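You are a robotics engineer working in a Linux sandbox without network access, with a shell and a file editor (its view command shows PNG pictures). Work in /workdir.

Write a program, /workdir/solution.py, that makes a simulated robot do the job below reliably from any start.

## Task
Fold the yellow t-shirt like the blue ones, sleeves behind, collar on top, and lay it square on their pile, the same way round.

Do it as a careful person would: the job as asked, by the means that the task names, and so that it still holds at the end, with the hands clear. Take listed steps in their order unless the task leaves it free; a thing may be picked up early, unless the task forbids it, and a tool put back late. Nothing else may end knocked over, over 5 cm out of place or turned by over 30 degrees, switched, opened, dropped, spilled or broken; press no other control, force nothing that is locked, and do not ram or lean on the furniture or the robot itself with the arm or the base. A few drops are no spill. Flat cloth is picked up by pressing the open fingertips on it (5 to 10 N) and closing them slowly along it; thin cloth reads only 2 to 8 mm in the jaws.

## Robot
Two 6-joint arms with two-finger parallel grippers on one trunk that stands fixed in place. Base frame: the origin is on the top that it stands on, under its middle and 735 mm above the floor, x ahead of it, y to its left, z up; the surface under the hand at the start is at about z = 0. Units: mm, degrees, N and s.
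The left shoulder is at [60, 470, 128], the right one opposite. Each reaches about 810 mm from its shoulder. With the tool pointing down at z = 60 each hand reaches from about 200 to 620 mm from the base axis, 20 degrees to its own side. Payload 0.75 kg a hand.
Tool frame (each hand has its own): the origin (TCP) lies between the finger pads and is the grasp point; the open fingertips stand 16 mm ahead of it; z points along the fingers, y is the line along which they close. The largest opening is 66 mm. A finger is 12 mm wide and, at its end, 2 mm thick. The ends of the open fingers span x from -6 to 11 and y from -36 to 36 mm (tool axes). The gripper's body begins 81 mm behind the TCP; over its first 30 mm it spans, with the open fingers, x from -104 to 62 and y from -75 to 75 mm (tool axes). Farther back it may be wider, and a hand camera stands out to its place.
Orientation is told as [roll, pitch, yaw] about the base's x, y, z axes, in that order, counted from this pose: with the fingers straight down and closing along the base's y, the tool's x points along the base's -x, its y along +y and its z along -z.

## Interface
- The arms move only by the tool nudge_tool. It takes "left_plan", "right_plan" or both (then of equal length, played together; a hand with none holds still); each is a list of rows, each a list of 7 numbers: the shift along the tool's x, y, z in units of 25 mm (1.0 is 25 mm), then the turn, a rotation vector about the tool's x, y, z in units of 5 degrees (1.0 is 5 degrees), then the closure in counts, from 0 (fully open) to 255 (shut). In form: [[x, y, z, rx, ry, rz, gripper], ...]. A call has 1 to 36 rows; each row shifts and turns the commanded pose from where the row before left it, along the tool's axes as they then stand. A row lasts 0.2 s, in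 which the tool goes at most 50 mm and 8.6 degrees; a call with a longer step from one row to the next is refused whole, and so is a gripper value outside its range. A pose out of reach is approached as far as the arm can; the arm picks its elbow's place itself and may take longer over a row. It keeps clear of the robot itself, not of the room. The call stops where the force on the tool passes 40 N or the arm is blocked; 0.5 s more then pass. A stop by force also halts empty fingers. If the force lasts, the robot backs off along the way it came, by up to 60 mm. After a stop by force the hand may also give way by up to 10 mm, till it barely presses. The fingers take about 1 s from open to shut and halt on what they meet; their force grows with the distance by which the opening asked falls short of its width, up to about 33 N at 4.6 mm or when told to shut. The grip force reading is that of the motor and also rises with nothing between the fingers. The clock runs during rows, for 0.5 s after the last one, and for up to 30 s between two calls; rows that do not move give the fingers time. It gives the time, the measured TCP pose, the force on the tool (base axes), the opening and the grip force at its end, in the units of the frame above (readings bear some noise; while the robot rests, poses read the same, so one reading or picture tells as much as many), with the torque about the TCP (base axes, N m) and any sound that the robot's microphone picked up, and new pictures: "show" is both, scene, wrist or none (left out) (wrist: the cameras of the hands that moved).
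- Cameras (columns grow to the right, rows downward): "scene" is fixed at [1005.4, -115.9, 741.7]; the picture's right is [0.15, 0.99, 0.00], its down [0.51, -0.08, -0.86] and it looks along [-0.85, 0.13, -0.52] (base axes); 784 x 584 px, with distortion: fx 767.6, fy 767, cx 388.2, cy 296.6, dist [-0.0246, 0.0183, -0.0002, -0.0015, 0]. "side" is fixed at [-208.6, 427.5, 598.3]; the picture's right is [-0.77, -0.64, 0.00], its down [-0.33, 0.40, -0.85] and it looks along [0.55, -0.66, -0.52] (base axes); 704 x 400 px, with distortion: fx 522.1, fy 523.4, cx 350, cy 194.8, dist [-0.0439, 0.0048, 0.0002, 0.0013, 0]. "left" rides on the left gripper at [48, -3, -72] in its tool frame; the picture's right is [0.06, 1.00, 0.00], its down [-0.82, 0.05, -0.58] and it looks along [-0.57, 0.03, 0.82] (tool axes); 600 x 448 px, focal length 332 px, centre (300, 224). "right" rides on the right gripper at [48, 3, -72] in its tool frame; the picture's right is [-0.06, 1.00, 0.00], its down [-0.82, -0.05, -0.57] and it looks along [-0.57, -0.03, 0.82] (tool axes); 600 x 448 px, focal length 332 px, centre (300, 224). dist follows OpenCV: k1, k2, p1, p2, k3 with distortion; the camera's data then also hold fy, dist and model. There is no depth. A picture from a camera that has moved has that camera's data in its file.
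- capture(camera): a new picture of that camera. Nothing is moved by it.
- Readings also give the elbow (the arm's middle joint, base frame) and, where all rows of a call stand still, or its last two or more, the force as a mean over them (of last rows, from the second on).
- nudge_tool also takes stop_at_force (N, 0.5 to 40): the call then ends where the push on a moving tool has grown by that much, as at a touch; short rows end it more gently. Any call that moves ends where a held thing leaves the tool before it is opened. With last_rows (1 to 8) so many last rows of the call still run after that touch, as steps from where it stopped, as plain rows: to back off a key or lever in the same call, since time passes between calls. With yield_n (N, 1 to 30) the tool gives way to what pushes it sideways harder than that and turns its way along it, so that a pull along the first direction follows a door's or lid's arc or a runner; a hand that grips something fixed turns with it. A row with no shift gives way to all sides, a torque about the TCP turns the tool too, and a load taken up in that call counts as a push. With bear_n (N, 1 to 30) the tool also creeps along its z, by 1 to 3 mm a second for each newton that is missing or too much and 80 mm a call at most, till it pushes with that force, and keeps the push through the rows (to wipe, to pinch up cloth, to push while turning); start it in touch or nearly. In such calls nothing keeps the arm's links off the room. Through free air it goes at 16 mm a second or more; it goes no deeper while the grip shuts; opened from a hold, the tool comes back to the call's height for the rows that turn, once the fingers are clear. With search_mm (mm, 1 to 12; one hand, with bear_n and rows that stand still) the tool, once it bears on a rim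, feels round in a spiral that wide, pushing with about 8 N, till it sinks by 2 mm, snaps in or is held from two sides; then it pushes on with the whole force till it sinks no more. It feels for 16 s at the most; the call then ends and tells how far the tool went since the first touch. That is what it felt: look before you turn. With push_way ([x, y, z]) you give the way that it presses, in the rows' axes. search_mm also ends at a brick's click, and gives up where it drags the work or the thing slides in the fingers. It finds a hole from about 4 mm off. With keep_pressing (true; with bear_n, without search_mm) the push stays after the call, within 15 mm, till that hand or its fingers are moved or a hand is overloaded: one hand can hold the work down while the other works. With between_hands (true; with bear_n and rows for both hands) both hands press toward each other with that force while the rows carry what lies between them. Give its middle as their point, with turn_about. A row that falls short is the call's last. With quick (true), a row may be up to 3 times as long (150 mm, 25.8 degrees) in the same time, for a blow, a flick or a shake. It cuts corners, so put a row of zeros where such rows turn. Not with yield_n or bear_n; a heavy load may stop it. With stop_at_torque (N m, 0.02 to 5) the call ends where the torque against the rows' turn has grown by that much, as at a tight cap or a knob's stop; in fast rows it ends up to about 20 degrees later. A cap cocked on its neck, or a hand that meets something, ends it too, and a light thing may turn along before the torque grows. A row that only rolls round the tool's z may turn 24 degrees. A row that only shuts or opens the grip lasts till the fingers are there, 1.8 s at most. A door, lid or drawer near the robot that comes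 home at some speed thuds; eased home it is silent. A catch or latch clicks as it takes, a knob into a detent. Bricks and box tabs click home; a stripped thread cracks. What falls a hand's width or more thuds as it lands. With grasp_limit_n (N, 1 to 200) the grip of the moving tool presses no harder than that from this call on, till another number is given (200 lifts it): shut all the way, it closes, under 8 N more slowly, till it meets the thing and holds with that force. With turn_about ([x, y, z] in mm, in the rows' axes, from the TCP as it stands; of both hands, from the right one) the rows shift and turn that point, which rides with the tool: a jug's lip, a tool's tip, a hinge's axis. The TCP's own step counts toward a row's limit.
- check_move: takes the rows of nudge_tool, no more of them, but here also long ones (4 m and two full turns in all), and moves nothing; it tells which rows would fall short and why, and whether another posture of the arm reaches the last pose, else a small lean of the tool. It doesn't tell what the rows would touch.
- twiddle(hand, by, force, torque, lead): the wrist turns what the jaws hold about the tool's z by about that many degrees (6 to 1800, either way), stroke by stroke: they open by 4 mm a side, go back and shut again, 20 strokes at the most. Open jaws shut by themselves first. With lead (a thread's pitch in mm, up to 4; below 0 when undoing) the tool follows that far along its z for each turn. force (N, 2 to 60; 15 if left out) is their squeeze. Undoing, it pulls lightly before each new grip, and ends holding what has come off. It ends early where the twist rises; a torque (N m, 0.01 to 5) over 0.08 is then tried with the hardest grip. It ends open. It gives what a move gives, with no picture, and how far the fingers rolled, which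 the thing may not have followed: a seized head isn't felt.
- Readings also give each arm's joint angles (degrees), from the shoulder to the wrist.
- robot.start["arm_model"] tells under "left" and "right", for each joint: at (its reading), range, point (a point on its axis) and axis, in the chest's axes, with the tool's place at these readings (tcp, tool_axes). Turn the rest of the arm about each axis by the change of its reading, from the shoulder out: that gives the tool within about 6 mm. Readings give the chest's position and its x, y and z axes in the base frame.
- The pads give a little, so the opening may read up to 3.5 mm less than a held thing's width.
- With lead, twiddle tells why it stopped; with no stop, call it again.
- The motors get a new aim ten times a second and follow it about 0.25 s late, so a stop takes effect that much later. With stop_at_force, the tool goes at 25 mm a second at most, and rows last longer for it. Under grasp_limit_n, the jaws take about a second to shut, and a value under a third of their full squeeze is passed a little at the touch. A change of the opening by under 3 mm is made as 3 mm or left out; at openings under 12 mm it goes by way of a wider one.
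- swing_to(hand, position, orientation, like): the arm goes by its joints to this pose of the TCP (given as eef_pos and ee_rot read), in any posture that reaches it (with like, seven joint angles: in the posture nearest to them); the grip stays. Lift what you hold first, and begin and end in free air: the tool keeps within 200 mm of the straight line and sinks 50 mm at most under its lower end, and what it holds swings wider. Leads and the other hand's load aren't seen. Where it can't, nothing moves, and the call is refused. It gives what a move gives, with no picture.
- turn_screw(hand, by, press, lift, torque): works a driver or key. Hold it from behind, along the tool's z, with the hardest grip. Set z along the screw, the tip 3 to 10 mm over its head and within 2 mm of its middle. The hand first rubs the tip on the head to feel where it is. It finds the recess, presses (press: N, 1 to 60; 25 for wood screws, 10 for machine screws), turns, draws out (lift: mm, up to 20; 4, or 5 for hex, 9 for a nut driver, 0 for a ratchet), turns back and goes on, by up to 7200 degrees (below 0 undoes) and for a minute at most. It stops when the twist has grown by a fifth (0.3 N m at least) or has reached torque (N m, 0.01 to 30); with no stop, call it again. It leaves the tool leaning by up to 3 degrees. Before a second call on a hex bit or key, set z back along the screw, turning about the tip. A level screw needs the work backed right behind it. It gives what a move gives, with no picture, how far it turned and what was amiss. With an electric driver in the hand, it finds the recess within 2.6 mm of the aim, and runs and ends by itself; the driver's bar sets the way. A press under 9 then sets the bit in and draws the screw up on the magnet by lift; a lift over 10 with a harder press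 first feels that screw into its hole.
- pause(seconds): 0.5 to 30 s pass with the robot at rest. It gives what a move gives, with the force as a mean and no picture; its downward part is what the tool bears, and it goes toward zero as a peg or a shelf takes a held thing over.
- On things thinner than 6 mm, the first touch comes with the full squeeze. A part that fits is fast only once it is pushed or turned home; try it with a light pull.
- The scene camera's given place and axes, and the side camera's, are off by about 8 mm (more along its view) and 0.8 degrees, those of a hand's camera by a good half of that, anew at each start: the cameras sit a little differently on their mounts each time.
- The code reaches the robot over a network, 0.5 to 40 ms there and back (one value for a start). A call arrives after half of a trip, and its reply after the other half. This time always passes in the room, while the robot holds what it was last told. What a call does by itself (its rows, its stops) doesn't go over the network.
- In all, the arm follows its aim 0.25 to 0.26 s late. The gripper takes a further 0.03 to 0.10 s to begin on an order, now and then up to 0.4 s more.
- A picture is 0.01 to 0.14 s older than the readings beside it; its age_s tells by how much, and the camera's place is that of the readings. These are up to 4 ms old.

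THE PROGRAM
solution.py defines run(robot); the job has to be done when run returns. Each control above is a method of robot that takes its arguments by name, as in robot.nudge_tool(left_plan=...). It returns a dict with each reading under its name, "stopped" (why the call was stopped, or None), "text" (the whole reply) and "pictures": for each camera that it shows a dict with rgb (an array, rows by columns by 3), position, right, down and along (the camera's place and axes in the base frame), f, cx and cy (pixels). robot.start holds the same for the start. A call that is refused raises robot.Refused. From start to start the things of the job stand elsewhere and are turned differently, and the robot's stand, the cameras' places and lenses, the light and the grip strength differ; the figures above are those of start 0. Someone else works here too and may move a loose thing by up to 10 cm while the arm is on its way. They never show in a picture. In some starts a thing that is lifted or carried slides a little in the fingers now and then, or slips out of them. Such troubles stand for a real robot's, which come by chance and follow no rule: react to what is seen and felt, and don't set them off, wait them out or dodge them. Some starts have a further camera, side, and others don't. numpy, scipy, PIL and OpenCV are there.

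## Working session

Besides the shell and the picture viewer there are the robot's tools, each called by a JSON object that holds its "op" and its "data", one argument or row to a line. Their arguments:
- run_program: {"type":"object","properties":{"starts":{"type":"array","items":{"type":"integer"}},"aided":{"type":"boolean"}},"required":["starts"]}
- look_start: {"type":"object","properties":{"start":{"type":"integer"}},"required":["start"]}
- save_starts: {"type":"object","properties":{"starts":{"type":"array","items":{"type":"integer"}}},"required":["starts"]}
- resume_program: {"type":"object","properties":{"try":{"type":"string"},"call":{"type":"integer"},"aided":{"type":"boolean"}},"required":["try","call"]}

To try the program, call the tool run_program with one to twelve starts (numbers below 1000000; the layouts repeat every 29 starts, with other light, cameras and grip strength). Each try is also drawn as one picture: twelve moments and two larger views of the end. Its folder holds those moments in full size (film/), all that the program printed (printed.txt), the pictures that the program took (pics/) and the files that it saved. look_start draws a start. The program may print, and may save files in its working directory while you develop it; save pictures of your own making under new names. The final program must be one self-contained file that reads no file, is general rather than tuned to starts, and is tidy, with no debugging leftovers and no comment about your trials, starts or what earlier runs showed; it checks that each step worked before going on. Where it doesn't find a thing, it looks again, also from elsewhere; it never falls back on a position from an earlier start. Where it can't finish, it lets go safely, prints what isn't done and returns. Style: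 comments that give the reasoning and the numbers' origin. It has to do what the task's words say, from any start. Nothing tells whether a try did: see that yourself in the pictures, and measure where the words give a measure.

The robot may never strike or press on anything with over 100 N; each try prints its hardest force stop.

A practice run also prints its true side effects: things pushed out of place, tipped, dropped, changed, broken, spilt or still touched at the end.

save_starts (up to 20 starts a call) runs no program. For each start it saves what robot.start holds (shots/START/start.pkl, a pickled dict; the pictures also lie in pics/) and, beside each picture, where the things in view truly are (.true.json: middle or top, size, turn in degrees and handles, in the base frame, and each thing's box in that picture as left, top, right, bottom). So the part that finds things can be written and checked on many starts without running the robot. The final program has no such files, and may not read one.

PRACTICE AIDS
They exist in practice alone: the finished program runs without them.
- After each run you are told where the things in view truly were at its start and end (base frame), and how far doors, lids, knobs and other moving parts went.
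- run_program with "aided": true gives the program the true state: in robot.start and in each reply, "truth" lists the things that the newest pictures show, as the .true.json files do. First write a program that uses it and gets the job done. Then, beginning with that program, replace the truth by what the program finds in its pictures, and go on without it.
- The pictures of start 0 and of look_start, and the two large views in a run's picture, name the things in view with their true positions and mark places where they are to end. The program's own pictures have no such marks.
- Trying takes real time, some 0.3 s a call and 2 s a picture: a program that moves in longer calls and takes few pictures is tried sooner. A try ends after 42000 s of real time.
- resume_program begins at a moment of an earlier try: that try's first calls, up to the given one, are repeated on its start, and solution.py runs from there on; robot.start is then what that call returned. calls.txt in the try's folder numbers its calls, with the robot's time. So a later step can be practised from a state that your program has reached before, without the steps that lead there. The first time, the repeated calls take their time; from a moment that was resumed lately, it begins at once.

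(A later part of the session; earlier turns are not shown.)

```bash
cd /workdir && cat src/d_grip.py src/e_spread.py
```

```text
# ----------------------------------------------------------- fingertip paths

SHUT = 255
LOOSE, FIRM, EXACT = 0.3, 4.0, 100.0       # how closely a stop's closing direction and pitch are kept


def stop(xy, z, closing, pitch=0.0, firmness=LOOSE):
    """A point on a path of the fingertips. The fingers close along the compass bearing
    closing; with a pitch they also point that way, by so many degrees from straight down."""
    return np.array([xy[0], xy[1], z, closing, pitch, np.log(firmness)])


def stop_axes(closing, pitch):
    return turn(Z, closing - 90) @ turn(X, pitch) @ FINGERS_DOWN


# How the tool may depart from a stop's axes to reach it: lean (about the closing direction,
# which keeps both tips level), pitch and roll, each with the hand either way round.
TILTS = (-70, -57, -45, -34, -24, -15, -7, 0, 7, 15, 24, 34, 45, 57, 70)
DEPARTURES = np.array(list(itertools.product(TILTS, TILTS, (-50, -25, 0, 25, 50))), float)
DEPARTURE_AXES = [turn(Y, DEPARTURES[:, 0]) @ turn(X, DEPARTURES[:, 1]) @ turn(Z, DEPARTURES[:, 2] + flip)
                  for flip in (0, 180)]
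IMPOSSIBLE = 1000.0
FENCE_OUT, FENCE_UP = 70.0, 300.0


def short_of(value, wanted):
    return np.maximum(wanted - value, 0)


def postures(hand, point, table, other_arm):
    """The best joint angles that bring the fingertips to a stop, and their costs."""
    found = []
    for departure in DEPARTURE_AXES:
        axes = stop_axes(*point[3:5]) @ departure
        q = inverse(hand, point[:3] - TIP * axes[..., 2], axes)
        cost = (DEPARTURES / 30) ** 2 @ [0.6, np.exp(point[5]), np.exp(point[5])]
        # Near a straight elbow the joints' friction reads as tens of newtons and stops the arm.
        cost += (short_of(q[:, 2], 55) / 15) ** 2 + (short_of(slack(q), 12) / 6) ** 2 + IMPOSSIBLE * (slack(q) < 3)
        best = np.argsort(cost)[:160]
        found.append((q[best], cost[best]))
    q, cost = (np.concatenate(column) for column in zip(*found))
    balls = arm_balls(hand, q)[:, 1:-5]
    room, over_table = gap(balls, np.vstack([table.balls, other_arm])), (balls[..., 2] - balls[..., 3]).min(1)
    # Furniture or a railing may stand close by, so low down the arm stays over the table.
    fenced = np.maximum(table.inside(balls[..., :2]) + FENCE_OUT, balls[..., 2] - FENCE_UP) - balls[..., 3]
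    room = np.minimum(room, fenced.min(1))
    cost += (short_of(room, 35) / 10) ** 2 + (short_of(over_table, 12) / 6) ** 2
    return q, cost + IMPOSSIBLE * ((room < 5) | (over_table < 0))


def cheapest_path(hand, points, table, other_arm, start):
    """One posture for each point, chosen for the whole path at once (dynamic programming),
    so that no wrist joint runs into its end with the cloth in the hand."""
    stages = [postures(hand, point, table, balls) for point, balls in zip(points, other_arm)]
    if start is not None:
        stages[0] = start[None], np.zeros(1)
    total, back = stages[0][1], []
    for (before, _), (q, cost) in zip(stages, stages[1:]):
        change = (before ** 2).sum(1)[:, None] + (q ** 2).sum(1) - 2 * before @ q.T
        ways = total[:, None] + change / 20 ** 2 + IMPOSSIBLE * (change > 75 ** 2)
        back.append(ways.argmin(0))
        total = ways.min(0) + cost
    chosen = [total.argmin()]
    for pointers in back[::-1]:
        chosen.append(pointers[chosen[-1]])
    return np.array([q[i] for (q, _), i in zip(stages, chosen[::-1])]), total.min()


def tip_of(hand, q):
    p, axes = forward(hand, q)
    return p + TIP * axes[..., 2]


class Plan:
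    """Joint paths that take one or both hands' fingertips through lists of stops, together.
    A hand without stops is taken to rest. start: the joint angles at the first stops, if given."""

    def __init__(self, stops, table, start=None, spacing=40.0):
        self.stops = {hand: np.array(way) for hand, way in stops.items()}
        lengths = np.max([np.linalg.norm(np.diff(way[:, :5] * [1, 1, 1, 2, 2], axis=0), axis=1)
                          for way in self.stops.values()], axis=0)
        self.marks = np.r_[0, np.cumsum(np.maximum(np.ceil(lengths / spacing), 1))].astype(int)
        points = {hand: np.stack([np.interp(np.arange(self.marks[-1] + 1), self.marks, column) for column in way.T], 1)
                  for hand, way in self.stops.items()}
        self.cost = np.inf
        for order in itertools.permutations(stops):
            other = OTHER[order[0]]
            # The hand that is planned first leaves room for an upright other hand.
            others = [np.array([[*(p[:3] + UP * up), 40] for up in (50, 110, 180)]) for p in points[other]] \
                if other in stops else [arm_balls(other, REST_POSE)] * (self.marks[-1] + 1)
            paths, cost = {}, 0.0
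            for hand in order:
                paths[hand], own = cheapest_path(hand, points[hand], table, others, start and start[hand])
                others, cost = arm_balls(hand, paths[hand]), cost + own
            if cost < self.cost:
                self.paths, self.cost = paths, cost
        self.done = 0

    def follow(self, arms, upto=-1, **options):
        """Moves on to the stop of that number. If cloth slips or a row falls a little short, the
        call ends early; the move then goes on from there, and the next look shows what came of it."""
        end = self.marks[upto]
        for _ in range(4):
            ahead = {hand: path[min(self.done + 1, end):end + 1] for hand, path in self.paths.items()}
            if arms.play(ahead, **options):
                self.done = end
                return
            if arms.met_something():
                break
            misses = np.max([np.linalg.norm(tip_of(hand, path[self.done:end + 1]) - tip_of(hand, arms.joints(hand)), axis=1)
                             for hand, path in self.paths.items()], axis=0)
            self.done += misses.argmin()
            if self.done == end and misses[-1] < 15:
                return
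        raise Trouble("a hand could not follow its path")

    def settle(self, arms, within=2.5):
        """Friction leaves the hands some mm short after a move; up to two more take that out."""
        goals = {hand: path[self.done] for hand, path in self.paths.items()}
        for _ in range(2):
            if max(np.linalg.norm(tip_of(h, q) - tip_of(h, arms.joints(h))) for h, q in goals.items()) > within:
                arms.play({hand: [q] for hand, q in goals.items()})


# ---------------------------------------------------------------- gripping

def closure_for(opening):
    return int(round(255 * (1 - opening / 66.0)))


HOVER = 110.0
PINCHED = 3       # the number of the stop at which a plan that begins with approach() has the cloth


def approach(xy, closing, z=0.0):
    """The stops down to a pinch, with both fingertips level."""
    return [stop(xy, z + up, closing, 0, firmness)
            for up, firmness in ((HOVER, FIRM), (35, EXACT), (14, EXACT), (3, EXACT))]


def withdrawal(xy, z, closing, pitch, away):
    """The stops at which cloth is let go and the fingers are drawn off it, by away (mm in x and y)."""
    return [stop(xy, z, closing, pitch, FIRM), stop(xy + away, z + 35, closing, pitch, 1.0),
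            stop(xy + away, z + HOVER - 10, closing, pitch * 0.6)]


LET_GO = -3       # the number of the stop at which a plan that ends with withdrawal() lets go
EMPTY = 1.0       # mm; shut fingers read less with nothing in them, and about 2 or more with cloth


class Bench:
    """The robot at its table, with what it saw there last."""

    def __init__(self, robot):
        self.arms = Arms(robot)
        self.eyes = Eyes(self.arms)
        self.table = self.mask = self.outline = self.printed = self.height = None

    def get_ready(self):
        views = self.eyes.calibrate() + self.eyes.survey()
        close = self.eyes.inspect(Pile(views).frame.origin)
        self.table = Table(table_limits(views[-4:]), Pile(close))

    def look(self, height=4.0, views=None):
        """Finds the shirt, whose outline lies at this height, and the pile, which may have been moved."""
        views = views or self.eyes.survey()
        if area(footprint(views, "shirt", height)) < 90 ** 2:
            views = views + self.eyes.tour_round()
        self.mask, self.height = footprint(views, "shirt", height), height
        if area(self.mask) < 90 ** 2:
            raise Trouble("the yellow shirt is not in view")
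        self.outline, self.printed = rim(self.mask), footprint(views, "printed", height)
        pile = self.table.pile
        if area(footprint(views, "blue", pile.height)) > 0.9 * area(pile.mask):
            self.table = Table(self.table.limits, Pile(views, pile))

    def face_up(self):
        return area(self.printed) > 35 ** 2

    def plan(self, ways, spacing=25.0):
        """The cheapest way to share one or two lists of stops between the hands."""
        return min((Plan(dict(zip(hands, ways)), self.table, spacing=spacing)
                    for hands in itertools.permutations(HANDS, len(ways))), key=lambda plan: plan.cost)

    def unlike(self, hand, xy):
        """The share of the surroundings of a place that this hand's camera sees otherwise than at
        the last look. Near the outline the cloth's thickness misleads, so that is left out."""
        view, = self.eyes.mark([self.arms.shoot(hand)])
        seen, quality = project(view, view.shirt, self.height)
        judged = (quality > 0) & (np.linalg.norm(MAP_POINTS - xy, axis=2) < 70) & (np.abs(signed_distance(self.mask)) > 12)
        return ((seen > 0.5) != self.mask)[judged].sum() / max(judged.sum(), 500)

    def pinch(self, plan, opening, force=6.0):
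        """Presses the open fingertips on the cloth, as the task says, and closes them."""
        if plan.cost >= IMPOSSIBLE:
            raise Trouble("the shirt is out of reach")
        arms = self.arms
        travel(arms, {hand: plan.paths[hand][0] if hand in plan.paths else REST_POSE for hand in HANDS}, HOVER - 10)
        if max(self.unlike(hand, way[0, :2]) for hand, way in plan.stops.items()) > 0.3:
            raise Trouble("the shirt has been moved")
        ajar = {hand: closure_for(opening) for hand in plan.paths}
        plan.follow(arms, 1, closure=ajar)
        plan.follow(arms, 2)
        plan.settle(arms)
        plan.follow(arms, PINCHED)
        bearing_down = {"bear_n": force} if force else {}
        arms.still(ajar, 2, **bearing_down)
        arms.still({hand: SHUT for hand in ajar}, **bearing_down)
        if min(arms.width(hand) for hand in ajar) < EMPTY:
            raise Trouble("a pinch came up empty")

    def lay_down(self, plan, opening=22.0):
        """Goes on to the plan's end. The fingers open only a little, so that they do not sweep the cloth."""
        plan.follow(self.arms, LET_GO)
        plan.settle(self.arms, 4.0)
        self.arms.still({hand: closure_for(opening) for hand in plan.paths})
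        plan.follow(self.arms)

    def let_go(self):
        """After a trouble: lowers what the hands still hold, opens them and lifts them clear."""
        arms = self.arms

        def level(hands, z):
            goals = {}
            for hand in hands:
                p, axes = arms.pose(hand)
                goal = at(p, z + self.table.pile.height * (sample(self.table.room, p[:2]) < 30))
                if slack(inverse(hand, goal, axes)) > -10:
                    goals[hand] = goal, axes
            return goals and arms.line(goals)

        shut = [hand for hand in HANDS if arms.closure[hand] == SHUT]
        level([hand for hand in shut if arms.pose(hand)[0][2] > 120 and arms.width(hand) >= EMPTY], 80.0)
        if shut:
            arms.still({hand: closure_for(25) for hand in shut})
        level([hand for hand in HANDS if arms.pose(hand)[0][2] < HOVER], HOVER + TIP)


def tips(arms):
    return {hand: tip_of(hand, arms.joints(hand)) for hand in HANDS}


def pull_taut(arms, widest, force=5.0):
    """Draws the hands apart, in turn, until the cloth between them pulls back. Returns their distance."""
    for hand in itertools.islice(itertools.cycle(HANDS), 8):
        before = tips(arms)
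        outward = unit(at(before[hand] - before[OTHER[hand]]))
        way = [float(v) for v in outward @ arms.pose(hand)[1]]
        arms.still({hand: SHUT}, 12, bear_n=force, push_way=way)
        after = tips(arms)
        apart = np.linalg.norm(after["left"] - after["right"])
        if (after[hand] - before[hand]) @ outward < 8 or apart > widest or min(map(arms.width, HANDS)) < EMPTY / 2:
            break
    return apart


# --------------------------------------------------------- opening the shirt
# The shirt is opened as a person does it: hung up by two points, drawn taut and laid down
# again. Hung by its sleeves it lets the hem fall free; hung by the hem's corners it is flat.

# Sizes of this shirt when it lies flat (origin: middle of the hem).
BODY_WIDTH, BODY_LENGTH, SPAN, ARMPIT, SHOULDERS = 310.0, 430.0, 440.0, 250.0, 395.0
MIDDLE = np.array([330.0, 0.0])       # where both hands reach well


def densely(corners, spacing=15.0):
    """Points along a chain of straight lines."""
    return np.vstack([np.linspace(a, b, int(np.linalg.norm(np.subtract(b, a)) / spacing) + 2)
                      for a, b in zip(corners, corners[1:])])


def both_sides(points):
    return np.vstack([points, np.multiply(points, [-1, 1])])


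# The outline leaves out the sleeves, which may lie any way.
FLAT_OUTLINE = both_sides(np.vstack([densely([(0, 0), (BODY_WIDTH / 2, 0), (BODY_WIDTH / 2, ARMPIT - 40)]),
                                     densely([(125, SHOULDERS), (50, BODY_LENGTH), (0, BODY_LENGTH - 14)], 8.0)]))


def fit_flat(mask, starts, outline=FLAT_OUTLINE):
    """The frame in which the flat shirt's outline fits the patch best, and the mean miss (rms, mm).
    starts: guesses of the shirt's middle and the bearing of its collar."""
    distance, outline = signed_distance(mask), outline - [0, BODY_LENGTH / 2]

    def misses(change, start):
        pose = start + change
        return ndimage.map_coordinates(distance, cells(Frame(pose[:2], heading(pose[2])).place(outline)).T[::-1],
                                       order=1, mode="nearest")

    fits = [(least_squares(misses, np.zeros(3), loss="soft_l1", f_scale=5.0, x_scale=[10, 10, 3], max_nfev=40,
                           args=(start,)), start) for start in np.array(starts)]
    best, start = min(fits, key=lambda fit: fit[0].cost)
    pose = start + best.x
    centre = Frame(pose[:2], heading(pose[2]))
    return Frame(centre.place((0, -BODY_LENGTH / 2)), centre.v), np.sqrt(np.mean(best.fun ** 2))


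def reach_cost(hand, xy):
    """Upright fingers reach the table from 230 to 560 mm from the shoulder; leaning, to 700."""
    distance = np.linalg.norm(xy - shoulder(hand)[:2], axis=-1)
    return (short_of(distance, 260) / 25) ** 2 + (short_of(-distance, -560) / 45) ** 2 + IMPOSSIBLE * (distance > 700)


def hand_at(frame, side):
    return "left" if side * frame.u[1] > 0 else "right"


def lay_spot(table, width, depth, directions, by_hem):
    """The best place to lay the hanging shirt: a frame whose origin is where the hands end
    up, and whose v runs along the cloth that trails behind them."""
    origins = np.stack(np.meshgrid(np.arange(60, 660, 10), np.arange(-300, 301, 15)), -1).reshape(-1, 1, 2)
    half = BODY_WIDTH / 2
    cloth = [(u, v) for u in np.linspace(-half, half, 7) for v in np.linspace(0, depth - 40, 8)]
    cloth += both_sides([(SPAN / 2, depth - 75), (SPAN / 2 - 20, depth - 160)] if by_hem else
                        [(width / 2, 0), (width / 2 - 30, 70)]).tolist()
    spots = []
    for direction in directions:
        frame = Frame((0, 0), heading(direction))

        def laid(*points):
            return origins + frame.place(points)

        room = sample(table.room, laid(*cloth, (0, depth))).min(1)
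        cost = (short_of(room, 45) / 25) ** 2 + (short_of(room, 12) / 3) ** 2
        cost += (short_of(table.inside(laid(*cloth)).min(1), 20) / 8) ** 2
        for side in (-1, 1):
            hand, held = hand_at(frame, side), laid((side * width / 2, 0), (side * width / 2, depth + 20))
            cost += reach_cost(hand, held) @ [1, 0.3]
            cost += (short_of(np.minimum(sample(table.room, held[:, 0]), table.inside(held[:, 0])), 60) / 20) ** 2
            if by_hem:
                # The folds: the hem is carried up, and each side is best taken by both hands.
                cost += reach_cost(hand, laid((side * 70, 0), (side * 70, depth - 15))).sum(1)
                cost += (short_of(sample(table.free, laid((side * 15, 0))[:, 0]), 62) / 6) ** 2
                pair = laid((side * half, 20), (side * (SPAN / 2 - 15), depth - 110))
                cost += np.min([reach_cost(a, pair[:, 0]) + reach_cost(b, pair[:, 1])
                                for a, b in itertools.permutations(HANDS)], axis=0).clip(0, 12) / 2
            else:
                cost += reach_cost(hand, laid((side * half, depth - 60))[:, 0])
        start = laid((0, depth + 40))[:, 0]
        cost += (short_of(np.linalg.norm(start, axis=1), 80) / 10) ** 2 + (short_of(start[:, 0], 60) / 10) ** 2
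        cost += (np.sin(np.radians(direction)) / 0.4) ** 2
        spots.append((cost.min(), Frame(origins[cost.argmin(), 0], frame.v)))
    return min(spots, key=lambda spot: spot[0])[1]


def near_bearing(degrees, near, period=360.0):
    return near + (degrees - near + period / 2) % period - period / 2


def laying_stops(frame, u, depth, drag, closing, z=10.0):
    """Stops that lay hanging cloth on the table, for a hand at u in the frame. The lower end touches
    down while the hand already moves along, and it goes farther than it sinks, so that the cloth is
    drawn out straight. closing: the hand's present closing direction."""
    closing = near_bearing(bearing(frame.v), closing, 180)
    pitch = 35 * np.sign(heading(closing) @ frame.v)
    return [stop(frame.place((u, depth + drag)), depth + 25, closing),
            stop(frame.place((u, depth + drag - 50)), depth - 30, closing),
            stop(frame.place((u, 45)), z + 30, closing, pitch, 1.0)] + \
        withdrawal(frame.place((u, 0)), z, closing, pitch, -15 * frame.v)


def edge_grips(corners, outline, bite):
    """Pinches across the line between two corners, 15 mm in from its ends. The inner fingertip comes
    down on the cloth, bite mm from its edge, and the outer one beside it. Returns them and the opening."""
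    along = unit(corners[1] - corners[0])
    inward = across(along) * np.sign(across(along) @ (outline.mean(0) - corners[0]))
    return [(corner + 15 * way * along + (bite - 10) / 2 * inward, bearing(inward))
            for corner, way in zip(corners, (1, -1))], bite + 10


def tip_grips(outline, bite):
    """Pinches on the two points of a heap that lie farthest apart, which mostly are its sleeves."""
    apart = np.linalg.norm(outline[:, None] - outline, axis=2)
    ends = outline[list(np.unravel_index(apart.argmax(), apart.shape))]
    along = unit(ends[1] - ends[0])
    return [(end + (bite - 13) * way * along, bearing(along) + 90) for end, way in zip(ends, (1, -1))], 40.0


def hang_and_lay(bench, grips, opening, directions, by_hem):
    """Hangs the shirt up by two pinches, draws it taut and lays it down with its trailing end
    toward one of the directions. Returns the frame it was laid in and the taut width."""
    arms, table = bench.arms, bench.table
    depth = BODY_LENGTH - (15 if by_hem else 60)
    apart = np.linalg.norm(grips[0][0] - grips[1][0])
    taut = BODY_WIDTH - 10 if by_hem else SPAN - 20
    spot = lay_spot(table, taut, depth, directions, by_hem)

    def laying(hand, spot, width):
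        return laying_stops(spot, SIDE[hand] * np.sign(spot.u[1]) * width / 2, depth, 45, 0.0)

    plans = []
    for order in itertools.permutations(grips):
        line = order[0][0] - order[1][0]
        if line[1] > -0.3 * apart:       # else the arms would cross
            ways = {}
            for hand, (xy, closing) in zip(HANDS, order):
                closing = near_bearing(closing, bearing(line) - 90, 180)
                # The laying is planned along, so that the wrists start from a posture that allows it.
                ways[hand] = approach(xy, closing) + [stop(xy, 70, closing)] + [
                    stop(MIDDLE + [0, SIDE[hand] * width / 2], depth + 30, 0) for width in (min(apart, taut), taut)
                ] + laying(hand, spot, taut)
            plans.append(Plan(ways, table))
    plan = min(plans, key=lambda plan: plan.cost)
    if plan.cost >= IMPOSSIBLE:
        return fetch(bench, min((xy for xy, _ in grips), key=lambda xy: np.linalg.norm(xy - MIDDLE)))
    bench.pinch(plan, opening)
    plan.follow(arms, PINCHED + 2)
    width = pull_taut(arms, SPAN + 30) - 4
    spot = lay_spot(table, width, depth, directions, by_hem)
    ways = {hand: [stop(tip, tip[2], 0)] + laying(hand, spot, width) for hand, tip in tips(arms).items()}
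    bench.lay_down(Plan(ways, table, {hand: arms.joints(hand) for hand in HANDS}), 30.0)
    return spot, width


def fetch(bench, xy):
    """Takes the shirt to the middle of the table with one hand, by a place at its edge."""
    centre, pile = MAP_POINTS[bench.mask].mean(0), bench.table.pile
    closing, on_pile = bearing(centre - xy), sample(bench.table.room, xy) < 0
    way = unit(MIDDLE - centre)
    stops = approach(xy, closing, on_pile * (pile.height + 2)) + [stop(xy, 200, closing), stop(MIDDLE - 60 * way, 200, closing)]
    plan = bench.plan([stops + withdrawal(MIDDLE + 110 * way, 30, closing, 0, 0)], 40.0)
    bench.pinch(plan, 44.0, 0 if on_pile else 6.0)
    bench.lay_down(plan, 40.0)
    return None, 0.0


def open_out(bench, spot=None):
    """Lays the shirt flat and face down. Returns its frame. spot: a frame whose v points to the
    end that is to be taken first, if that is known."""
    # Folding turns the collar round, so it has to start out pointing against the pile's.
    forward = 0 if bench.table.pile.frame.v[0] < 0 else 180
    width, repeats, misses = 0.0, 0, 0
    for attempt in range(12):
        bench.look()
        outline, bite = bench.outline, 24 + 5 * (misses % 3)
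        if area(bench.mask & (bench.table.room < -10)) > 90 ** 2:
            spot, width = fetch(bench, min(outline, key=lambda xy: np.linalg.norm(xy - MIDDLE)))
            continue

        def corners(frame, *ways):
            return [outline[np.argmax(frame.local(outline) @ way)] for way in ways]

        middle = MAP_POINTS[bench.mask].mean(0)
        frame, miss = fit_flat(bench.mask, [[*middle, direction] for direction in range(0, 360, 30)])
        if miss < 8 + 2 * repeats and not bench.face_up():
            return frame
        by_hem = True
        if miss < 20 and repeats < 3:
            # Nearly flat: once more by the hem, and the other way over if the print shows.
            grips = edge_grips(corners(frame, (-1, -1.2), (1, -1.2)), outline, bite)
            if abs(frame.v[0]) > 0.4:
                forward = 0 if (frame.v[0] > 0) != bench.face_up() else 180
            repeats += 1
        elif spot is None:
            grips, by_hem = tip_grips(outline, bite), False
        elif BODY_WIDTH - 45 < width < BODY_WIDTH + 35 or width > SPAN + 22:
            # It hung by a side or a diagonal. Then the hem, or both cuffs, lie along one flank.
            side = 1 if spot.local(MIDDLE)[0] > 0 else -1
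            grips, repeats = edge_grips(corners(spot, (side, -1), (side, 1)), outline, bite), 0
        else:
            grips, by_hem = edge_grips(corners(spot, (-1, 1.2), (1, 1.2)), outline, bite), width > 0
        directions = np.arange(-50, 51, 10) + (forward if by_hem else np.array([[0], [180]]))
        try:
            spot, width = hang_and_lay(bench, *grips, directions.ravel(), by_hem)
        except Trouble:
            bench.let_go()
            misses += 1
    raise Trouble("the shirt could not be laid flat")
```

```bash
cd /workdir && cat src/f_fold.py src/g_drag.py dev/harness.py dev/e11.py dev/fake.py dev/load.py dev/mk.sh dev/show.py; cat /tmp/t.py; cat /tmp/t4.py
```

```text
# ------------------------------------------------------------------ folding

def folding_stops(start, end, closing, z_end):
    """Stops that pinch cloth at start and turn it over to end, along a low arch that keeps it
    just slack. Toward the end the fingers point back at the fold, so that the flap lies flat."""
    way, reach = unit(end - start), np.linalg.norm(end - start) / 2
    back = -35 * heading(closing) @ way
    arch = [stop(start + way * reach * along, z_end + 0.8 * reach * up, closing, back * share, 1.0)
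            for along, up, share in ((0.45, 0.65, 0), (1.0, 1.0, 0.2), (1.55, 0.65, 0.8))]
    return approach(start, closing) + arch + withdrawal(end, z_end, closing, back, 12 * way)


def crease(pile, v):
    """How far from the middle a side is folded. At the shoulders that gives the pile's width. At the
    hem it is 12 mm less: a narrower flap would spring open, and this half has to stay hidden."""
    return pile.width / 2 + np.interp(v, [0, SHOULDERS], [-9, 3])


def loose_ends(bench, frame, side, bite):
    """Where to pinch the sleeve and the hem's corner of one side, as far as they lie beyond the crease."""
    outline = frame.local(bench.outline)
    beyond = side * outline[:, 0] - crease(bench.table.pile, outline[:, 1])
    upper, lower, ends = outline[:, 1] > ARMPIT - 40, outline[:, 1] < 90, []
    if beyond[upper].max() > 22:
        outermost = outline[upper & (beyond > beyond[upper].max() - 18)]
        ends.append(outermost[np.argmin(np.abs(outermost[:, 1] - outermost[:, 1].mean()))])
    if beyond[lower].max() > 22:
        v = outline[np.argmax(outline @ [side, -1.2]), 1] + 18
        ends.append(np.array([side * np.max(side * outline[np.abs(outline[:, 1] - v) < 6, 0]), v]))
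    return [end - [side * (bite - 10) / 2, 0] for end in ends]


def fold_side(bench, frame, side):
    """Folds one side with its sleeve onto the back: with both hands at once where they
    reach, else the sleeve first. Returns the shirt's frame after that."""
    pile, misses = bench.table.pile, 0
    unmoved = FLAT_OUTLINE[(np.abs(FLAT_OUTLINE[:, 0]) < 70) | (FLAT_OUTLINE[:, 0] > 0) & (side < 0)]
    for attempt in range(5):
        bite = 24 + 5 * misses
        ends = loose_ends(bench, frame, side, bite)
        if not ends:
            break
        ways = [folding_stops(frame.place((u, v)), frame.place((2 * side * crease(pile, v) - u, v)), bearing(frame.u), 14)
                for u, v in ends]
        plan = bench.plan(ways)
        if plan.cost > 300 and len(ways) > 1:
            plan = bench.plan(ways[:1])
        try:
            bench.pinch(plan, bite + 10)
            bench.lay_down(plan)
        except Trouble:
            bench.let_go()
            misses += 1
        bench.look()
        starts = [[*frame.place((u, BODY_LENGTH / 2 + v)), bearing(frame.v)]
                  for u, v in ((0, 0), (60, 0), (-60, 0), (0, 60), (0, -60))]
        frame, miss = fit_flat(bench.mask, starts, unmoved)
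        if miss > 20:
            raise Trouble("the shirt got rumpled while a side was folded")
    return frame


def until_done(bench, act, done, failure, height):
    """Acts and looks until the step is seen to be done. After a trouble the next pinch takes more cloth."""
    for bite in (24, 30, 36):
        try:
            act(bite)
        except Trouble:
            bench.let_go()
        bench.look(height)
        if done():
            return
    raise Trouble(failure)


def fold_in_half(bench, forward):
    """Carries the hem up to the collar. The front of the chest stays on the table and so stays smooth."""
    def act(bite):
        strip = Block(bench.mask, forward)
        frame, corners = strip.frame, [strip.corner(side, -1) for side in (-1, 1)]
        grips, opening = edge_grips(frame.place(corners), bench.outline, bite)
        half = np.linalg.norm(grips[0][0] - grips[1][0]) / 2 + 2
        # The hem ends just short of the collar's top; turning the packet over draws it back further.
        ways = [folding_stops(xy, frame.place((side * half, strip.reach[3] - 25)), bearing(frame.v), 22)
                for side, (xy, _) in zip((-1, 1), grips)]
        plan = bench.plan(ways, 35.0)
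        bench.pinch(plan, opening)
        bench.lay_down(plan)

    def folded():
        return Block(bench.mask, forward).length < BODY_LENGTH - 60

    check_size(bench, forward, BODY_LENGTH - 10, "the sides are not folded straight")
    until_done(bench, act, folded, "the hem could not be picked up", 12.0)
    check_size(bench, forward, bench.table.pile.length, "the shirt did not fold in half")


def check_size(bench, forward, length, failure):
    """Gives up on a fold that later steps cannot make neat any more."""
    block, pile = Block(bench.mask, forward), bench.table.pile
    if abs(block.width - pile.width) > 28 or abs(block.length - length) > 32 or block.reach[[0, 2]].sum() > pile.width + 60:
        raise Trouble(failure)


def turn_over(bench, forward):
    """Lifts the packet by the corners of its fold and lays it down face up, where the drag to the
    pile can start. Returns the direction of its collar."""
    spot = run_up_spot(bench.table, -forward)

    def act(bite):
        packet = Block(bench.mask, forward)
        frame, depth = packet.frame, packet.reach[[1, 3]].sum() - 10
        grips, opening = edge_grips(frame.place([packet.corner(side, -1) for side in (-1, 1)]), bench.outline, bite + 4)
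        half = np.linalg.norm(grips[0][0] - grips[1][0]) / 2 + 2
        fold_edge, closing = Frame(spot.place((0, 5 - depth / 2)), spot.v), bearing(frame.v)
        ways = [approach(xy, closing, 2) + [stop(xy + 45 * frame.v, 100, closing, 0, 1.0),
                                            stop(xy + 0.7 * depth * frame.v, depth + 35, closing)]
                + laying_stops(fold_edge, -side * half, depth, 35, closing, 20) for side, (xy, _) in zip((-1, 1), grips)]
        plan = bench.plan(ways, 30.0)
        bench.pinch(plan, opening + 6)
        bench.lay_down(plan)

    until_done(bench, act, bench.face_up, "the packet could not be turned over", 12.0)
    check_size(bench, spot.v, bench.table.pile.length + 5, "the packet came apart as it was turned over")
    return spot.v


# ----------------------------------------------------------------- stacking
# The pile is mostly beyond one hand's reach, and a packet that hangs from one pinch buckles. So it
# is dragged, by a corner of its fold: that holds all layers, and the edges trail up onto the pile.

FRICTION_RADIUS = 78.0        # mean distance of a packet's underside from its middle
GRIPS = np.array([[-82.0, -100.0], [82.0, -100.0]])
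PACKET_POINTS = np.array([(u, v) for u in (-92, 0, 92) for v in (-112, 0, 112)])


def turn_rate(grip):
    """Degrees that the packet turns for each mm that this point of it is drawn sideways."""
    radius = np.linalg.norm(grip)
    return np.degrees(radius / (radius ** 2 + FRICTION_RADIUS ** 2))


def drag_costs(table, packet, grip, paths):
    """Follows the packet along paths of its point grip. Returns its bearings on the way, the
    places of PACKET_POINTS, and a cost for slanting pulls, for obstacles and for length."""
    steps = np.diff(paths, axis=1)
    turned, slants = [np.full(len(paths), bearing(packet.v))], []
    for step in np.moveaxis(steps, 1, 0):
        slants.append(near_bearing(bearing(step.T) - turned[-1] - bearing(grip) + 90, 0))
        turned.append(turned[-1] + turn_rate(grip) * np.sin(np.radians(slants[-1])) * np.linalg.norm(step, axis=1))
    turned, offsets = np.transpose(turned), PACKET_POINTS - grip
    v = np.moveaxis(heading(turned), 0, -1)[..., None, :]
    points = paths[:, :, None] + offsets[:, :1] * v[..., ::-1] * [1, -1] + offsets[:, 1:] * v
    # Cloth cannot be pushed, so the pull must not slant too far from the packet's diagonal.
    cost = (short_of(-np.abs(slants), -50).max(0) / 10) ** 2 + np.linalg.norm(steps, axis=2).sum(1) / 200
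    cost += (short_of(sample(table.free, points[:, 3:]).min((1, 2)), 5) / 6) ** 2
    cost += (short_of(table.inside(points).min((1, 2)), -25) / 10) ** 2
    return turned, points, cost


def drag_path(table, packet, grip, goal):
    """The best curve along which to drag the packet into the frame goal: its cost, places and bearings."""
    start, end = packet.place(grip), goal.place(grip)
    out, home, span = bearing(start - packet.origin), bearing(end - goal.origin), np.linalg.norm(end - start)
    bends = np.array([(start + a * span * heading(out + b), end - c * span * heading(home + d)) for a, b, c, d in
                      itertools.product((0.1, 0.35, 0.7), range(-75, 76, 25), (0.2, 0.35, 0.5, 0.7, 0.9), range(-84, 85, 12))])
    t = np.linspace(0, 1, 25)[:, None]
    paths = (1 - t) ** 3 * start + 3 * t * (1 - t) * ((1 - t) * bends[:, :1] + t * bends[:, 1:]) + t ** 3 * end
    turned, points, cost = drag_costs(table, packet, grip, paths)
    askew = near_bearing(turned - bearing(goal.v), 0)
    cost += (askew[:, -1] / 2) ** 2 + ((askew / 12) ** 2 * sample(table.pile.mask, points).mean(2)).mean(1)
    best = cost.argmin()
    return cost[best], paths[best], turned[best]


def run_up_cost(table, centres, direction):
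    """A quick guess at how awkward the drag to the pile is for packets at these places."""
    frame, goal, costs = Frame((0, 0), heading(direction)), table.pile.frame, []
    for grip in GRIPS:
        way = goal.place(grip) - centres - frame.place(grip)
        first, last = (near_bearing(bearing(way.T) - bearing(f.place(grip) - f.origin), 0) for f in (frame, goal))
        costs.append((first / 25) ** 2 + (last / 15) ** 2 + np.linalg.norm(way, axis=-1) / 200)
    return np.min(costs, axis=0)


def run_up_spot(table, forward):
    """Where to lay the packet, with its collar within 40 degrees of forward, so that both
    hands reach its fold and the drag to the pile is easy."""
    centres = np.stack(np.meshgrid(np.arange(120, 560, 15), np.arange(-300, 301, 15)), -1).reshape(-1, 1, 2)
    spots = []
    for direction in bearing(forward) + np.arange(-40, 41, 10):
        frame = Frame((0, 0), heading(direction))
        cloth = centres + frame.place([*PACKET_POINTS, (-80, 150), (80, 150)])
        cost = (short_of(sample(table.room, cloth).min(1), 20) / 8) ** 2 + (short_of(table.inside(cloth).min(1), 15) / 8) ** 2
        for side in (-1, 1):
            held = centres + frame.place([(side * 75, -110), (side * 75, 140)])
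            cost += reach_cost(hand_at(frame, side), held) @ [1, 0.3]
            cost += (short_of(sample(table.free, held).min(1), 70) / 15) ** 2
            cost += (short_of(np.minimum(sample(table.room, held[:, 0]), table.inside(held[:, 0])), 60) / 15) ** 2
        for best in np.argsort(cost + run_up_cost(table, centres[:, 0], direction))[[0, 6]]:
            spot = Frame(centres[best, 0], frame.v)
            spots.append((cost[best] + min(drag_path(table, spot, grip, table.pile.frame)[0] for grip in GRIPS), spot))
    return min(spots, key=lambda spot: spot[0])[1]


def turning_path(table, packet, grip):
    """An arc on the open table that leaves the packet better placed for the drag to the pile."""
    t, paths = np.linspace(0, 1, 25), []
    for slant, length in itertools.product((-80, -65, -45, -20, 0, 20, 45, 65, 80), range(100, 451, 50)):
        ways = bearing(packet.place(grip) - packet.origin) + slant + turn_rate(grip) * np.sin(np.radians(slant)) * length * t
        paths.append(packet.place(grip) + np.cumsum(heading(ways).T * length / 24, axis=0) - heading(ways[0]) * length / 24)
    turned, points, cost = drag_costs(table, packet, grip, np.array(paths))
    cost += (short_of(sample(table.room, points[:, 6:]).min((1, 2)), 10) / 5) ** 2
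    cost += [3 * run_up_cost(table, end[4], direction) for end, direction in zip(points[:, -1], turned[:, -1])]
    best = cost.argmin()
    return cost[best], paths[best], turned[best]


def drag(bench, packet, path, turned, bite):
    """Pinches the packet's corner at the path's start and draws it along, 30 mm above the pile."""
    pile, near = bench.table.pile, signed_distance(bench.table.pile.mask)
    closing, on_pile = bearing(packet.origin - path[0]), sample(near, path[0]) < 12
    stops = approach(path[0], closing, pile.height + 26 - bite if on_pile else 2)
    for xy, direction in zip(path[2:-1:2], turned[2:-1:2]):
        z = np.interp(sample(near, xy), [30, 130], [pile.height + 30, 25])
        stops.append(stop(xy, z, closing + direction - turned[0], min(35, np.linalg.norm(xy - path[0]) / 2), 1.0))
    closing, pitch = stops[-1][3:5]
    z = 18 + pile.height * (sample(near, path[-1]) < 12)
    plan = bench.plan([stops + withdrawal(path[-1], z, closing, pitch, -22 * heading(closing))], 30.0)
    bench.pinch(plan, bite + 20, 0 if on_pile else 6.0)
    bench.lay_down(plan, 26.0)


def fold_corners(packet):
    """The two points by which a packet can be dragged: 12 mm inside the corners of its fold."""
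    return [packet.corner(side, -1) + 12 * unit([-side, 1]) for side in (-1, 1)]


def stack(bench, forward):
    """Drags the packet onto the pile."""
    for attempt in range(6):
        packet = Block(bench.mask, forward)
        if np.linalg.norm(packet.frame.origin - bench.table.pile.frame.origin) < 110:
            return
        bench.table = Table(bench.table.limits, Pile(bench.eyes.inspect(bench.table.pile.frame.origin), bench.table.pile))
        ways = [drag_path(bench.table, packet.frame, grip, bench.table.pile.frame) for grip in fold_corners(packet)]
        if min(way[0] for way in ways) > 120 and attempt < 3:
            ways = [turning_path(bench.table, packet.frame, grip) for grip in fold_corners(packet)]
        _, path, turned = min(ways, key=lambda way: way[0])
        try:
            drag(bench, packet.frame, path, turned, 24 + 4 * attempt)
            forward = heading(turned[-1])
        except Trouble:
            bench.let_go()
        bench.look(12.0)
    raise Trouble("the packet could not be brought to the pile")
# ---- development harness
import os, pickle, time, re, sys
T0=time.time()
START=int(re.search(r'start(\d+)',os.getcwd()).group(1)) if re.search(r'start(\d+)',os.getcwd()) else -1
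def log(*a):
    with open('log.txt','a') as f: print(*a,file=f)
np.set_printoptions(precision=1,suppress=True,linewidth=200)
class Spy:
    def __init__(s,robot): s.r=robot; s.start=robot.start; s.Refused=robot.Refused; s.n=0; s.truth=robot.start.get('truth'); s.t=0
    def __getattr__(s,name):
        def f(**kw):
            t=time.time(); r=getattr(s.r,name)(**kw); s.n+=1
            if r.get('truth'): s.truth=r['truth']
            if name!='capture':
                hs=[h for h in HANDS if h+'_plan' in kw]
                odd=[x[:150] for x in r['text'].split('\n') if not re.match(r'(stops so far|t:|left_|right_|chest|(left|right) joints allow)',x)]
                log(f"  c{s.n} t={r['t']} (+{r['t']-s.t:.1f} sim, {time.time()-t:.0f} real)",len(kw.get(hs[0]+'_plan')) if hs else name,{k:v for k,v in kw.items() if 'plan' not in k} or '',*[f"{h[0]}:{np.round(r[h+'_eef_pos']).astype(int).tolist()} F{np.round(r[h+'_ft_force']).astype(int).tolist()} w{r[h+'_width']}" for h in hs],odd or '')
                s.t=r['t']
            return r
        return f
def shirt_truth(robot):
    return ([t for t in robot.truth or [] if 'yellow' in t['name']] or [None])[0]
def save_top(name,colour):
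    cv2.imwrite(name+'.jpg',np.clip(colour[::-1,::-1,::-1]*215,0,255).astype(np.uint8))
def snap(robot,tag,cams=('scene','side')):
    for c in cams:
        r=robot.capture(camera=c); cv2.imwrite(f's{robot.n:03d}_{tag}_{c}.jpg',np.asarray(r['pictures'][c]['rgb'])[...,::-1])
    t=shirt_truth(robot)
    log(tag,'call',robot.n,{k:t[k] for k in ('own_corners','neck','lies_open','top_z')} if t else '')
def dump(name,obj):
    pickle.dump(obj,open(name+'.pkl','wb'))
def vdump(name,views): dump(name,[{k:x for k,x in v.__dict__.items() if k not in('colour','printed','shirt','blue')} for v in views])
def vload(name):
    out=[]
    for d in pickle.load(open(name,'rb')):
        v=View.__new__(View); v.__dict__.update(d); mark_colours(v); out.append(v)
    return out
def setup(robot,fresh=False):
    robot=Spy(robot); arms=Arms(robot); eyes=Eyes(arms); f=f'/workdir/cal/{START}.pkl'
    if os.path.exists(f) and not fresh:
        arms.zero_error,arms.mount_error,eyes.fingers=pickle.load(open(f,'rb'))
        arms.closure={h:0 if arms.width(h)>20 else 255 for h in HANDS}
    else:
        t=time.process_time(); views=eyes.calibrate(); log('calib',len(views),time.process_time()-t,arms.zero_error,arms.mount_error)
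        os.makedirs('/workdir/cal',exist_ok=True); pickle.dump((arms.zero_error,arms.mount_error,eyes.fingers),open(f,'wb')); vdump('calviews',views)
    return robot,arms,eyes
import traceback
def instrument(robot):
    look,plan,unlike,pinch,let_go=Bench.look,Bench.plan,Bench.unlike,Bench.pinch,Bench.let_go; n=[0]; G=globals()
    def look2(s,height=4.0,views=None):
        views=views or s.eyes.survey(); n[0]+=1; stage=sys._getframe(1).f_code.co_name
        if stage=='until_done': stage=sys._getframe(2).f_code.co_name
        vdump(f'v_{n[0]:02d}_{stage}',views); look(s,height,views); b=Block(s.mask); t=shirt_truth(robot)
        log('LOOK',n[0],stage,'call',robot.n,'area',round(area(s.mask)/100),'print',round(area(s.printed)/100),'block',round(b.width),round(b.length),b.reach.round(),round(b.fill,2),t and [t['own_corners'],t['neck']])
    def pinch2(s,p,*a):
        log('PLAN',round(p.cost),{h:w[0,:2].round() for h,w in p.stops.items()})
        try: pinch(s,p,*a)
        finally: log('PINCH',{h:s.arms.width(h) for h in p.paths})
    def unlike2(s,h,xy): r=unlike(s,h,xy); log('UNLIKE',round(r,2)); return r
    def let_go2(s): log('TROUBLE',repr(sys.exc_info()[1]),[f.name for f in traceback.extract_tb(sys.exc_info()[2])]); let_go(s)
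    Bench.look,Bench.unlike,Bench.pinch,Bench.let_go=look2,unlike2,pinch2,let_go2
    def wrap(name,show):
        f=G[name]
        def g(*a,**k): t=time.process_time(); r=f(*a,**k); log(name.upper(),show(r),f'({time.process_time()-t:.1f}s)'); return r
        G[name]=g
    fr=lambda f:f'{f.origin.round()} {bearing(f.v):.0f}'
    wrap('fit_flat',lambda r:f'{fr(r[0])} {r[1]:.1f}'); wrap('pull_taut',round); wrap('lay_spot',fr); wrap('run_up_spot',fr); wrap('loose_ends',lambda r:np.round(r).tolist())
    d=G['drag']
    def drag2(b,packet,path,turned,bite): log('DRAG',fr(packet),'->',fr(b.table.pile.frame),path[::4].round().tolist(),turned[::4].round()); d(b,packet,path,turned,bite)
    G['drag']=drag2
def cached_bench(robot):
    robot,arms,eyes=setup(robot); instrument(robot); b=Bench(robot); b.arms,b.eyes=arms,eyes
    views=eyes.survey(); close=eyes.inspect(Pile(views).frame.origin); vdump('v_pile',close); b.table=Table(table_limits(views),Pile(close)); p=b.table.pile
    log('PILE',p.frame.origin.round(),round(bearing(p.frame.v)),p.width,p.length,p.height,b.table.limits.tolist()); return robot,b
def run(robot):
    robot,bench=cached_bench(robot)
    try:
        frame=open_out(bench)
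        for side in (-1,1): frame=fold_side(bench,frame,side)
        fold_in_half(bench,frame.v)
        stack(bench,turn_over(bench,frame.v))
        P=bench.table.pile; bench.look(P.height+10,bench.eyes.inspect(P.frame.origin)); b=Block(bench.mask,P.frame.v); L=P.frame.local(bench.outline)
        log('END',P.frame.local(b.frame.origin).round(),round(near_bearing(bearing(b.frame.v)-bearing(P.frame.v),0)),L.min(0).round(),L.max(0).round())
    except Exception: log(traceback.format_exc())
"""Dry run of solution.py: a kinematic stand-in robot that replays saved views."""
import sys; sys.path.insert(0,'/workdir/dev')
import os,pickle,numpy as np,runpy
from scipy.spatial.transform import Rotation
class Fake:
    class Refused(Exception): pass
    def __init__(s,start):
        s.start=pickle.load(open(f'/workdir/shots/{start%29}/start.pkl','rb')); s.st=dict(s.start); s.st.update(stopped=None,text='',t=0)
    def nudge_tool(s,**kw):
        st=dict(s.st); D=np.diag([-1.,1,-1])
        for h in ('left','right'):
            if h+'_plan' not in kw: continue
            assert 1<=len(kw[h+'_plan'])<=36
            p=np.array(st[h+'_eef_pos'],float); R=Rotation.from_euler('xyz',st[h+'_ee_rot'],degrees=True).as_matrix()@D
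            for r in kw[h+'_plan']:
                assert np.linalg.norm(r[:3])<=2*(3 if kw.get('quick') else 1) and np.linalg.norm(r[3:6])*5<=8.6*(3 if kw.get('quick') else 1),r
                p=p+R@r[:3]*25; R=R@Rotation.from_rotvec(np.array(r[3:6])*5,degrees=True).as_matrix(); st['t']+=.2/len([k for k in kw if 'plan' in k])
            st[h+'_eef_pos']=p; st[h+'_ee_rot']=Rotation.from_matrix(R@D).as_euler('xyz',degrees=True); st[h+'_width']=max(3.0,round(66*(1-r[6]/255),1))
        st['t']=round(st['t']+.5,1); s.st=st; return st
    def capture(s,camera): return {**s.st,'pictures':s.start['pictures']}
import glob,os,sys
_src=''.join(open(f).read() for f in sorted(glob.glob('/workdir/src/[a-y]_*.py')))+open('/workdir/dev/harness.py').read()
open('/workdir/dev/_all.py','w').write(_src)
sys.path.insert(0,'/workdir/dev')
from _all import *
from mont import mont
def log(*a): print(*a)
import _all; _all.log=log

import json
def start_truth(s):
    out={}
    for f in sorted(glob.glob(f'/workdir/shots/{s%29}/pics/*.true.json')):
        for t in json.load(open(f))['things']:
            if 'yellow' in t['name']: out['shirt']=t
            elif 'blue' in t['name'] and t['centre'][2]>25: out['pile']=t
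    return out
#!/bin/bash
cd /workdir; cat src/[a-y]_*.py dev/harness.py "$@" > solution.py; python3 -m py_compile solution.py && date
import sys; sys.path.insert(0,'/workdir/dev')
from zoom import *
# show.py W COLS files... ; file[:size[:height]] for pkl, or jpg
w,cols=int(sys.argv[1]),int(sys.argv[2]); ims=[]
for a in sys.argv[3:]:
    a,*o=a.split(':')
    for f in sorted(glob.glob(a)) or [None]:
        if f is None: im=np.zeros((w,w,3),np.uint8)
        elif f.endswith('pkl'):
            try: im=zoom(f,int(o[0]) if o else 400,float(o[1]) if len(o)>1 else 5)
            except Exception as e: print(f,e); im=np.zeros((w,w,3),np.uint8)
        else:
            im=cv2.imread(f); h0,w0=im.shape[:2]; im=im[:,(w0-h0)//2:(w0+h0)//2].copy() if not o else im[int(o[1]):int(o[1])+int(o[2]),int(o[0]):int(o[0])+int(o[2])].copy()
            im=cv2.resize(im,(w,w)); cv2.putText(im,f.split('_start')[1][:-4],(4,14),0,.5,(0,0,255),2)
        ims.append(cv2.resize(im,(w,w),interpolation=cv2.INTER_AREA if w<im.shape[0] else cv2.INTER_CUBIC))
while len(ims)%cols: ims.append(ims[0]*0)
cv2.imwrite('/workdir/view/a.jpg',np.vstack([np.hstack(ims[i:i+cols]) for i in range(0,len(ims),cols)]),[1,88])
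import sys; sys.path.insert(0,'/workdir/dev')
from fake import *
for R,S in ((17,4),(18,19)):
    d=f'/tmp/{R:03d}_start{S}'; os.makedirs(d,exist_ok=True); os.chdir(d); open('log.txt','w')
    import types; M=types.ModuleType('M'); exec(open('/workdir/solution.py').read(),M.__dict__)
    M.Eyes.survey=lambda s:M.vload(f'/workdir/runs/011_start19/v_4.pkl'); M.Eyes.inspect=lambda s,xy:[]; M.vdump=lambda *a:0
    M.run(Fake(S)); os.system('grep -v "^  c" log.txt | grep -v " call " | tr "\n" " " | cut -c1-650')
import sys; sys.path.insert(0,'/workdir/dev')
from load import *
for s in (0,1,3,4,8,9,10,11,13,19,20,26):
    d=f'/workdir/runs/011_start{s}/'; v=vload(d+'v_0.pkl'); p=Pile(v); t=start_truth(s)['pile']; T=Table(table_limits(v),p)
    o=f'{s} pile {(p.frame.origin-t["centre"][:2]).round()} {near_bearing(bearing(p.frame.v)-t["yaw"]-90,0):.0f} {p.width} {p.length} {p.height}' if 'yaw' in t else str(t)
    if os.path.exists(d+'v_pile.pkl'): q=Pile(vload(d+'v_pile.pkl')); o+=f' | close {(q.frame.origin-t["centre"][:2]).round()} {bearing(q.frame.v)-bearing(p.frame.v):.0f} {q.width} {q.length} {q.height}'
    fw=0 if p.frame.v[0]<0 else 180; S=lay_spot(T,300,415,np.arange(-50,51,10)+fw,True); t0=time.time(); K=run_up_spot(T,-S.v)
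    c=min((drag_path(T,K,g,p.frame) for g in GRIPS),key=lambda x:x[0])
    m=[footprint(vload(d+f'v_{k}.pkl'),'shirt',4) for k in (1,2)]; fits=[fit_flat(x,[[*MAP_POINTS[x].mean(0),a] for a in range(0,360,30)]) for x in m]
    print(o,'| lay',S.origin,round(bearing(S.v)),'run',K.origin,round(bearing(K.v)),round(c[0]),f'{time.time()-t0:.0f}s',[(round(bearing(f.v)),round(r,1)) for f,r in fits])
```

```bash
cd /workdir && ls runs | tr '\n' ' '; ls runs/018_start19 runs/018_start19/film 2>/dev/null | head -60; cat dev/zoom.py; cat shots/0/pics/000_scene.true.json | head -c 3000
```

```text
003_start3 004_start10 005_start10 006_start10 006_start26 006_start4 006_start8 007_start0 007_start1 007_start10 007_start13 007_start20 007_start21 007_start24 007_start26 007_start3 007_start4 007_start8 007_start9 008_start0 008_start1 008_start10 008_start20 008_start21 008_start4 009_start1 009_start11 009_start15 009_start19 009_start20 009_start4 010_start0 010_start1 010_start10 010_start11 010_start13 010_start19 010_start20 010_start26 010_start3 010_start4 010_start8 010_start9 011_start0 011_start1 011_start10 011_start11 011_start13 011_start19 011_start20 011_start26 011_start3 011_start4 011_start8 011_start9 012_start4 013_start19 014_start0 015_start19 016_start4 017_start4 018_start19 runs/018_start19:
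calls.txt
film
film.png
log.txt
pics
printed.txt
s029_hang_side.jpg
s030_hang_scene.jpg
s060_end_side.jpg
s061_end_scene.jpg
solution.py
v_5.pkl
v_h.pkl
v_p.pkl

runs/018_start19/film:
00_162s.png
01_172s.png
02_183s.png
03_196s.png
04_209s.png
05_221s.png
06_221s.png
07_236s.png
08_249s.png
09_265s.png
10_272s.png
11_272s.png
import sys; sys.path.insert(0,'/workdir/dev')
from load import *
# zoom.py W COLS size height files...: 1 mm top views about the shirt, 50 mm ticks
def zoom(f,size,height):
    vs=vload(f); m=footprint(vs,'shirt',height); c=MAP_POINTS[m].mean(0).round(-1)
    g=np.arange(size/2,-size/2,-1.); P=np.stack(np.broadcast_arrays(c[0]+g[:,None],c[1]+g[None,:]),-1)
    col=np.zeros(P.shape[:2]+(3,),np.float32); best=np.zeros(P.shape[:2])
    for v in vs:
        laid,q=project(v,v.colour,height,P); col[q>best]=laid[q>best]; best=np.maximum(best,q)
    im=np.ascontiguousarray(np.clip(col[...,::-1]*215,0,255).astype(np.uint8))
    for a in range(0,size,50):
        for b in range(0,size,50): cv2.circle(im,(a,b),1,(255,0,0),-1)
    cv2.putText(im,f.split('_start')[1].replace('.pkl','')+' '+str(c),(4,22),0,.7,(0,0,255),2); return im
if __name__=='__main__':
    fs=[f for a in sys.argv[5:] for f in sorted(glob.glob(a))]; w=int(sys.argv[1]); cols=int(sys.argv[2])
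    ims=[cv2.resize(zoom(f,int(sys.argv[3]),float(sys.argv[4])),(w,w),interpolation=cv2.INTER_AREA if w<int(sys.argv[3]) else cv2.INTER_CUBIC) for f in fs]
    while len(ims)%cols: ims.append(ims[0]*0)
    cv2.imwrite('/workdir/view/a.jpg',np.vstack([np.hstack(ims[i:i+cols]) for i in range(0,len(ims),cols)]),[1,88])
{"time_s": 0.0, "things": [{"name": "yellow t-shirt", "centre": [210.0, -41.0, 31.0], "corners": [[102.0, 21.0, 19.0], [125.0, -75.0, 74.0], [295.0, -135.0, 2.0], [287.0, 30.0, 5.0]], "top_z": 101.0, "own_corners": [[180.0, -57.0, 8.0], [206.0, -60.0, 1.0], [280.0, -119.0, 1.0], [169.0, 54.0, 2.0]], "lies_open": 0.21, "neck": [251.0, -18.0, 2.0], "box": [284, 384, 425, 521]}, {"name": "folded blue t-shirt", "centre": [271.0, -322.0, 31.0], "size": [189.0, 229.0, 21.0], "yaw": -55.0, "tilt": 0, "foot_top_z": [21.0, 42.0], "box": [39, 435, 236, 595]}, {"name": "folded blue t-shirt", "centre": [274.0, -322.0, 10.0], "size": [189.0, 229.0, 21.0], "yaw": -56.0, "tilt": 0, "foot_top_z": [0.0, 21.0], "box": [42, 505, 237, 597]}]}
```

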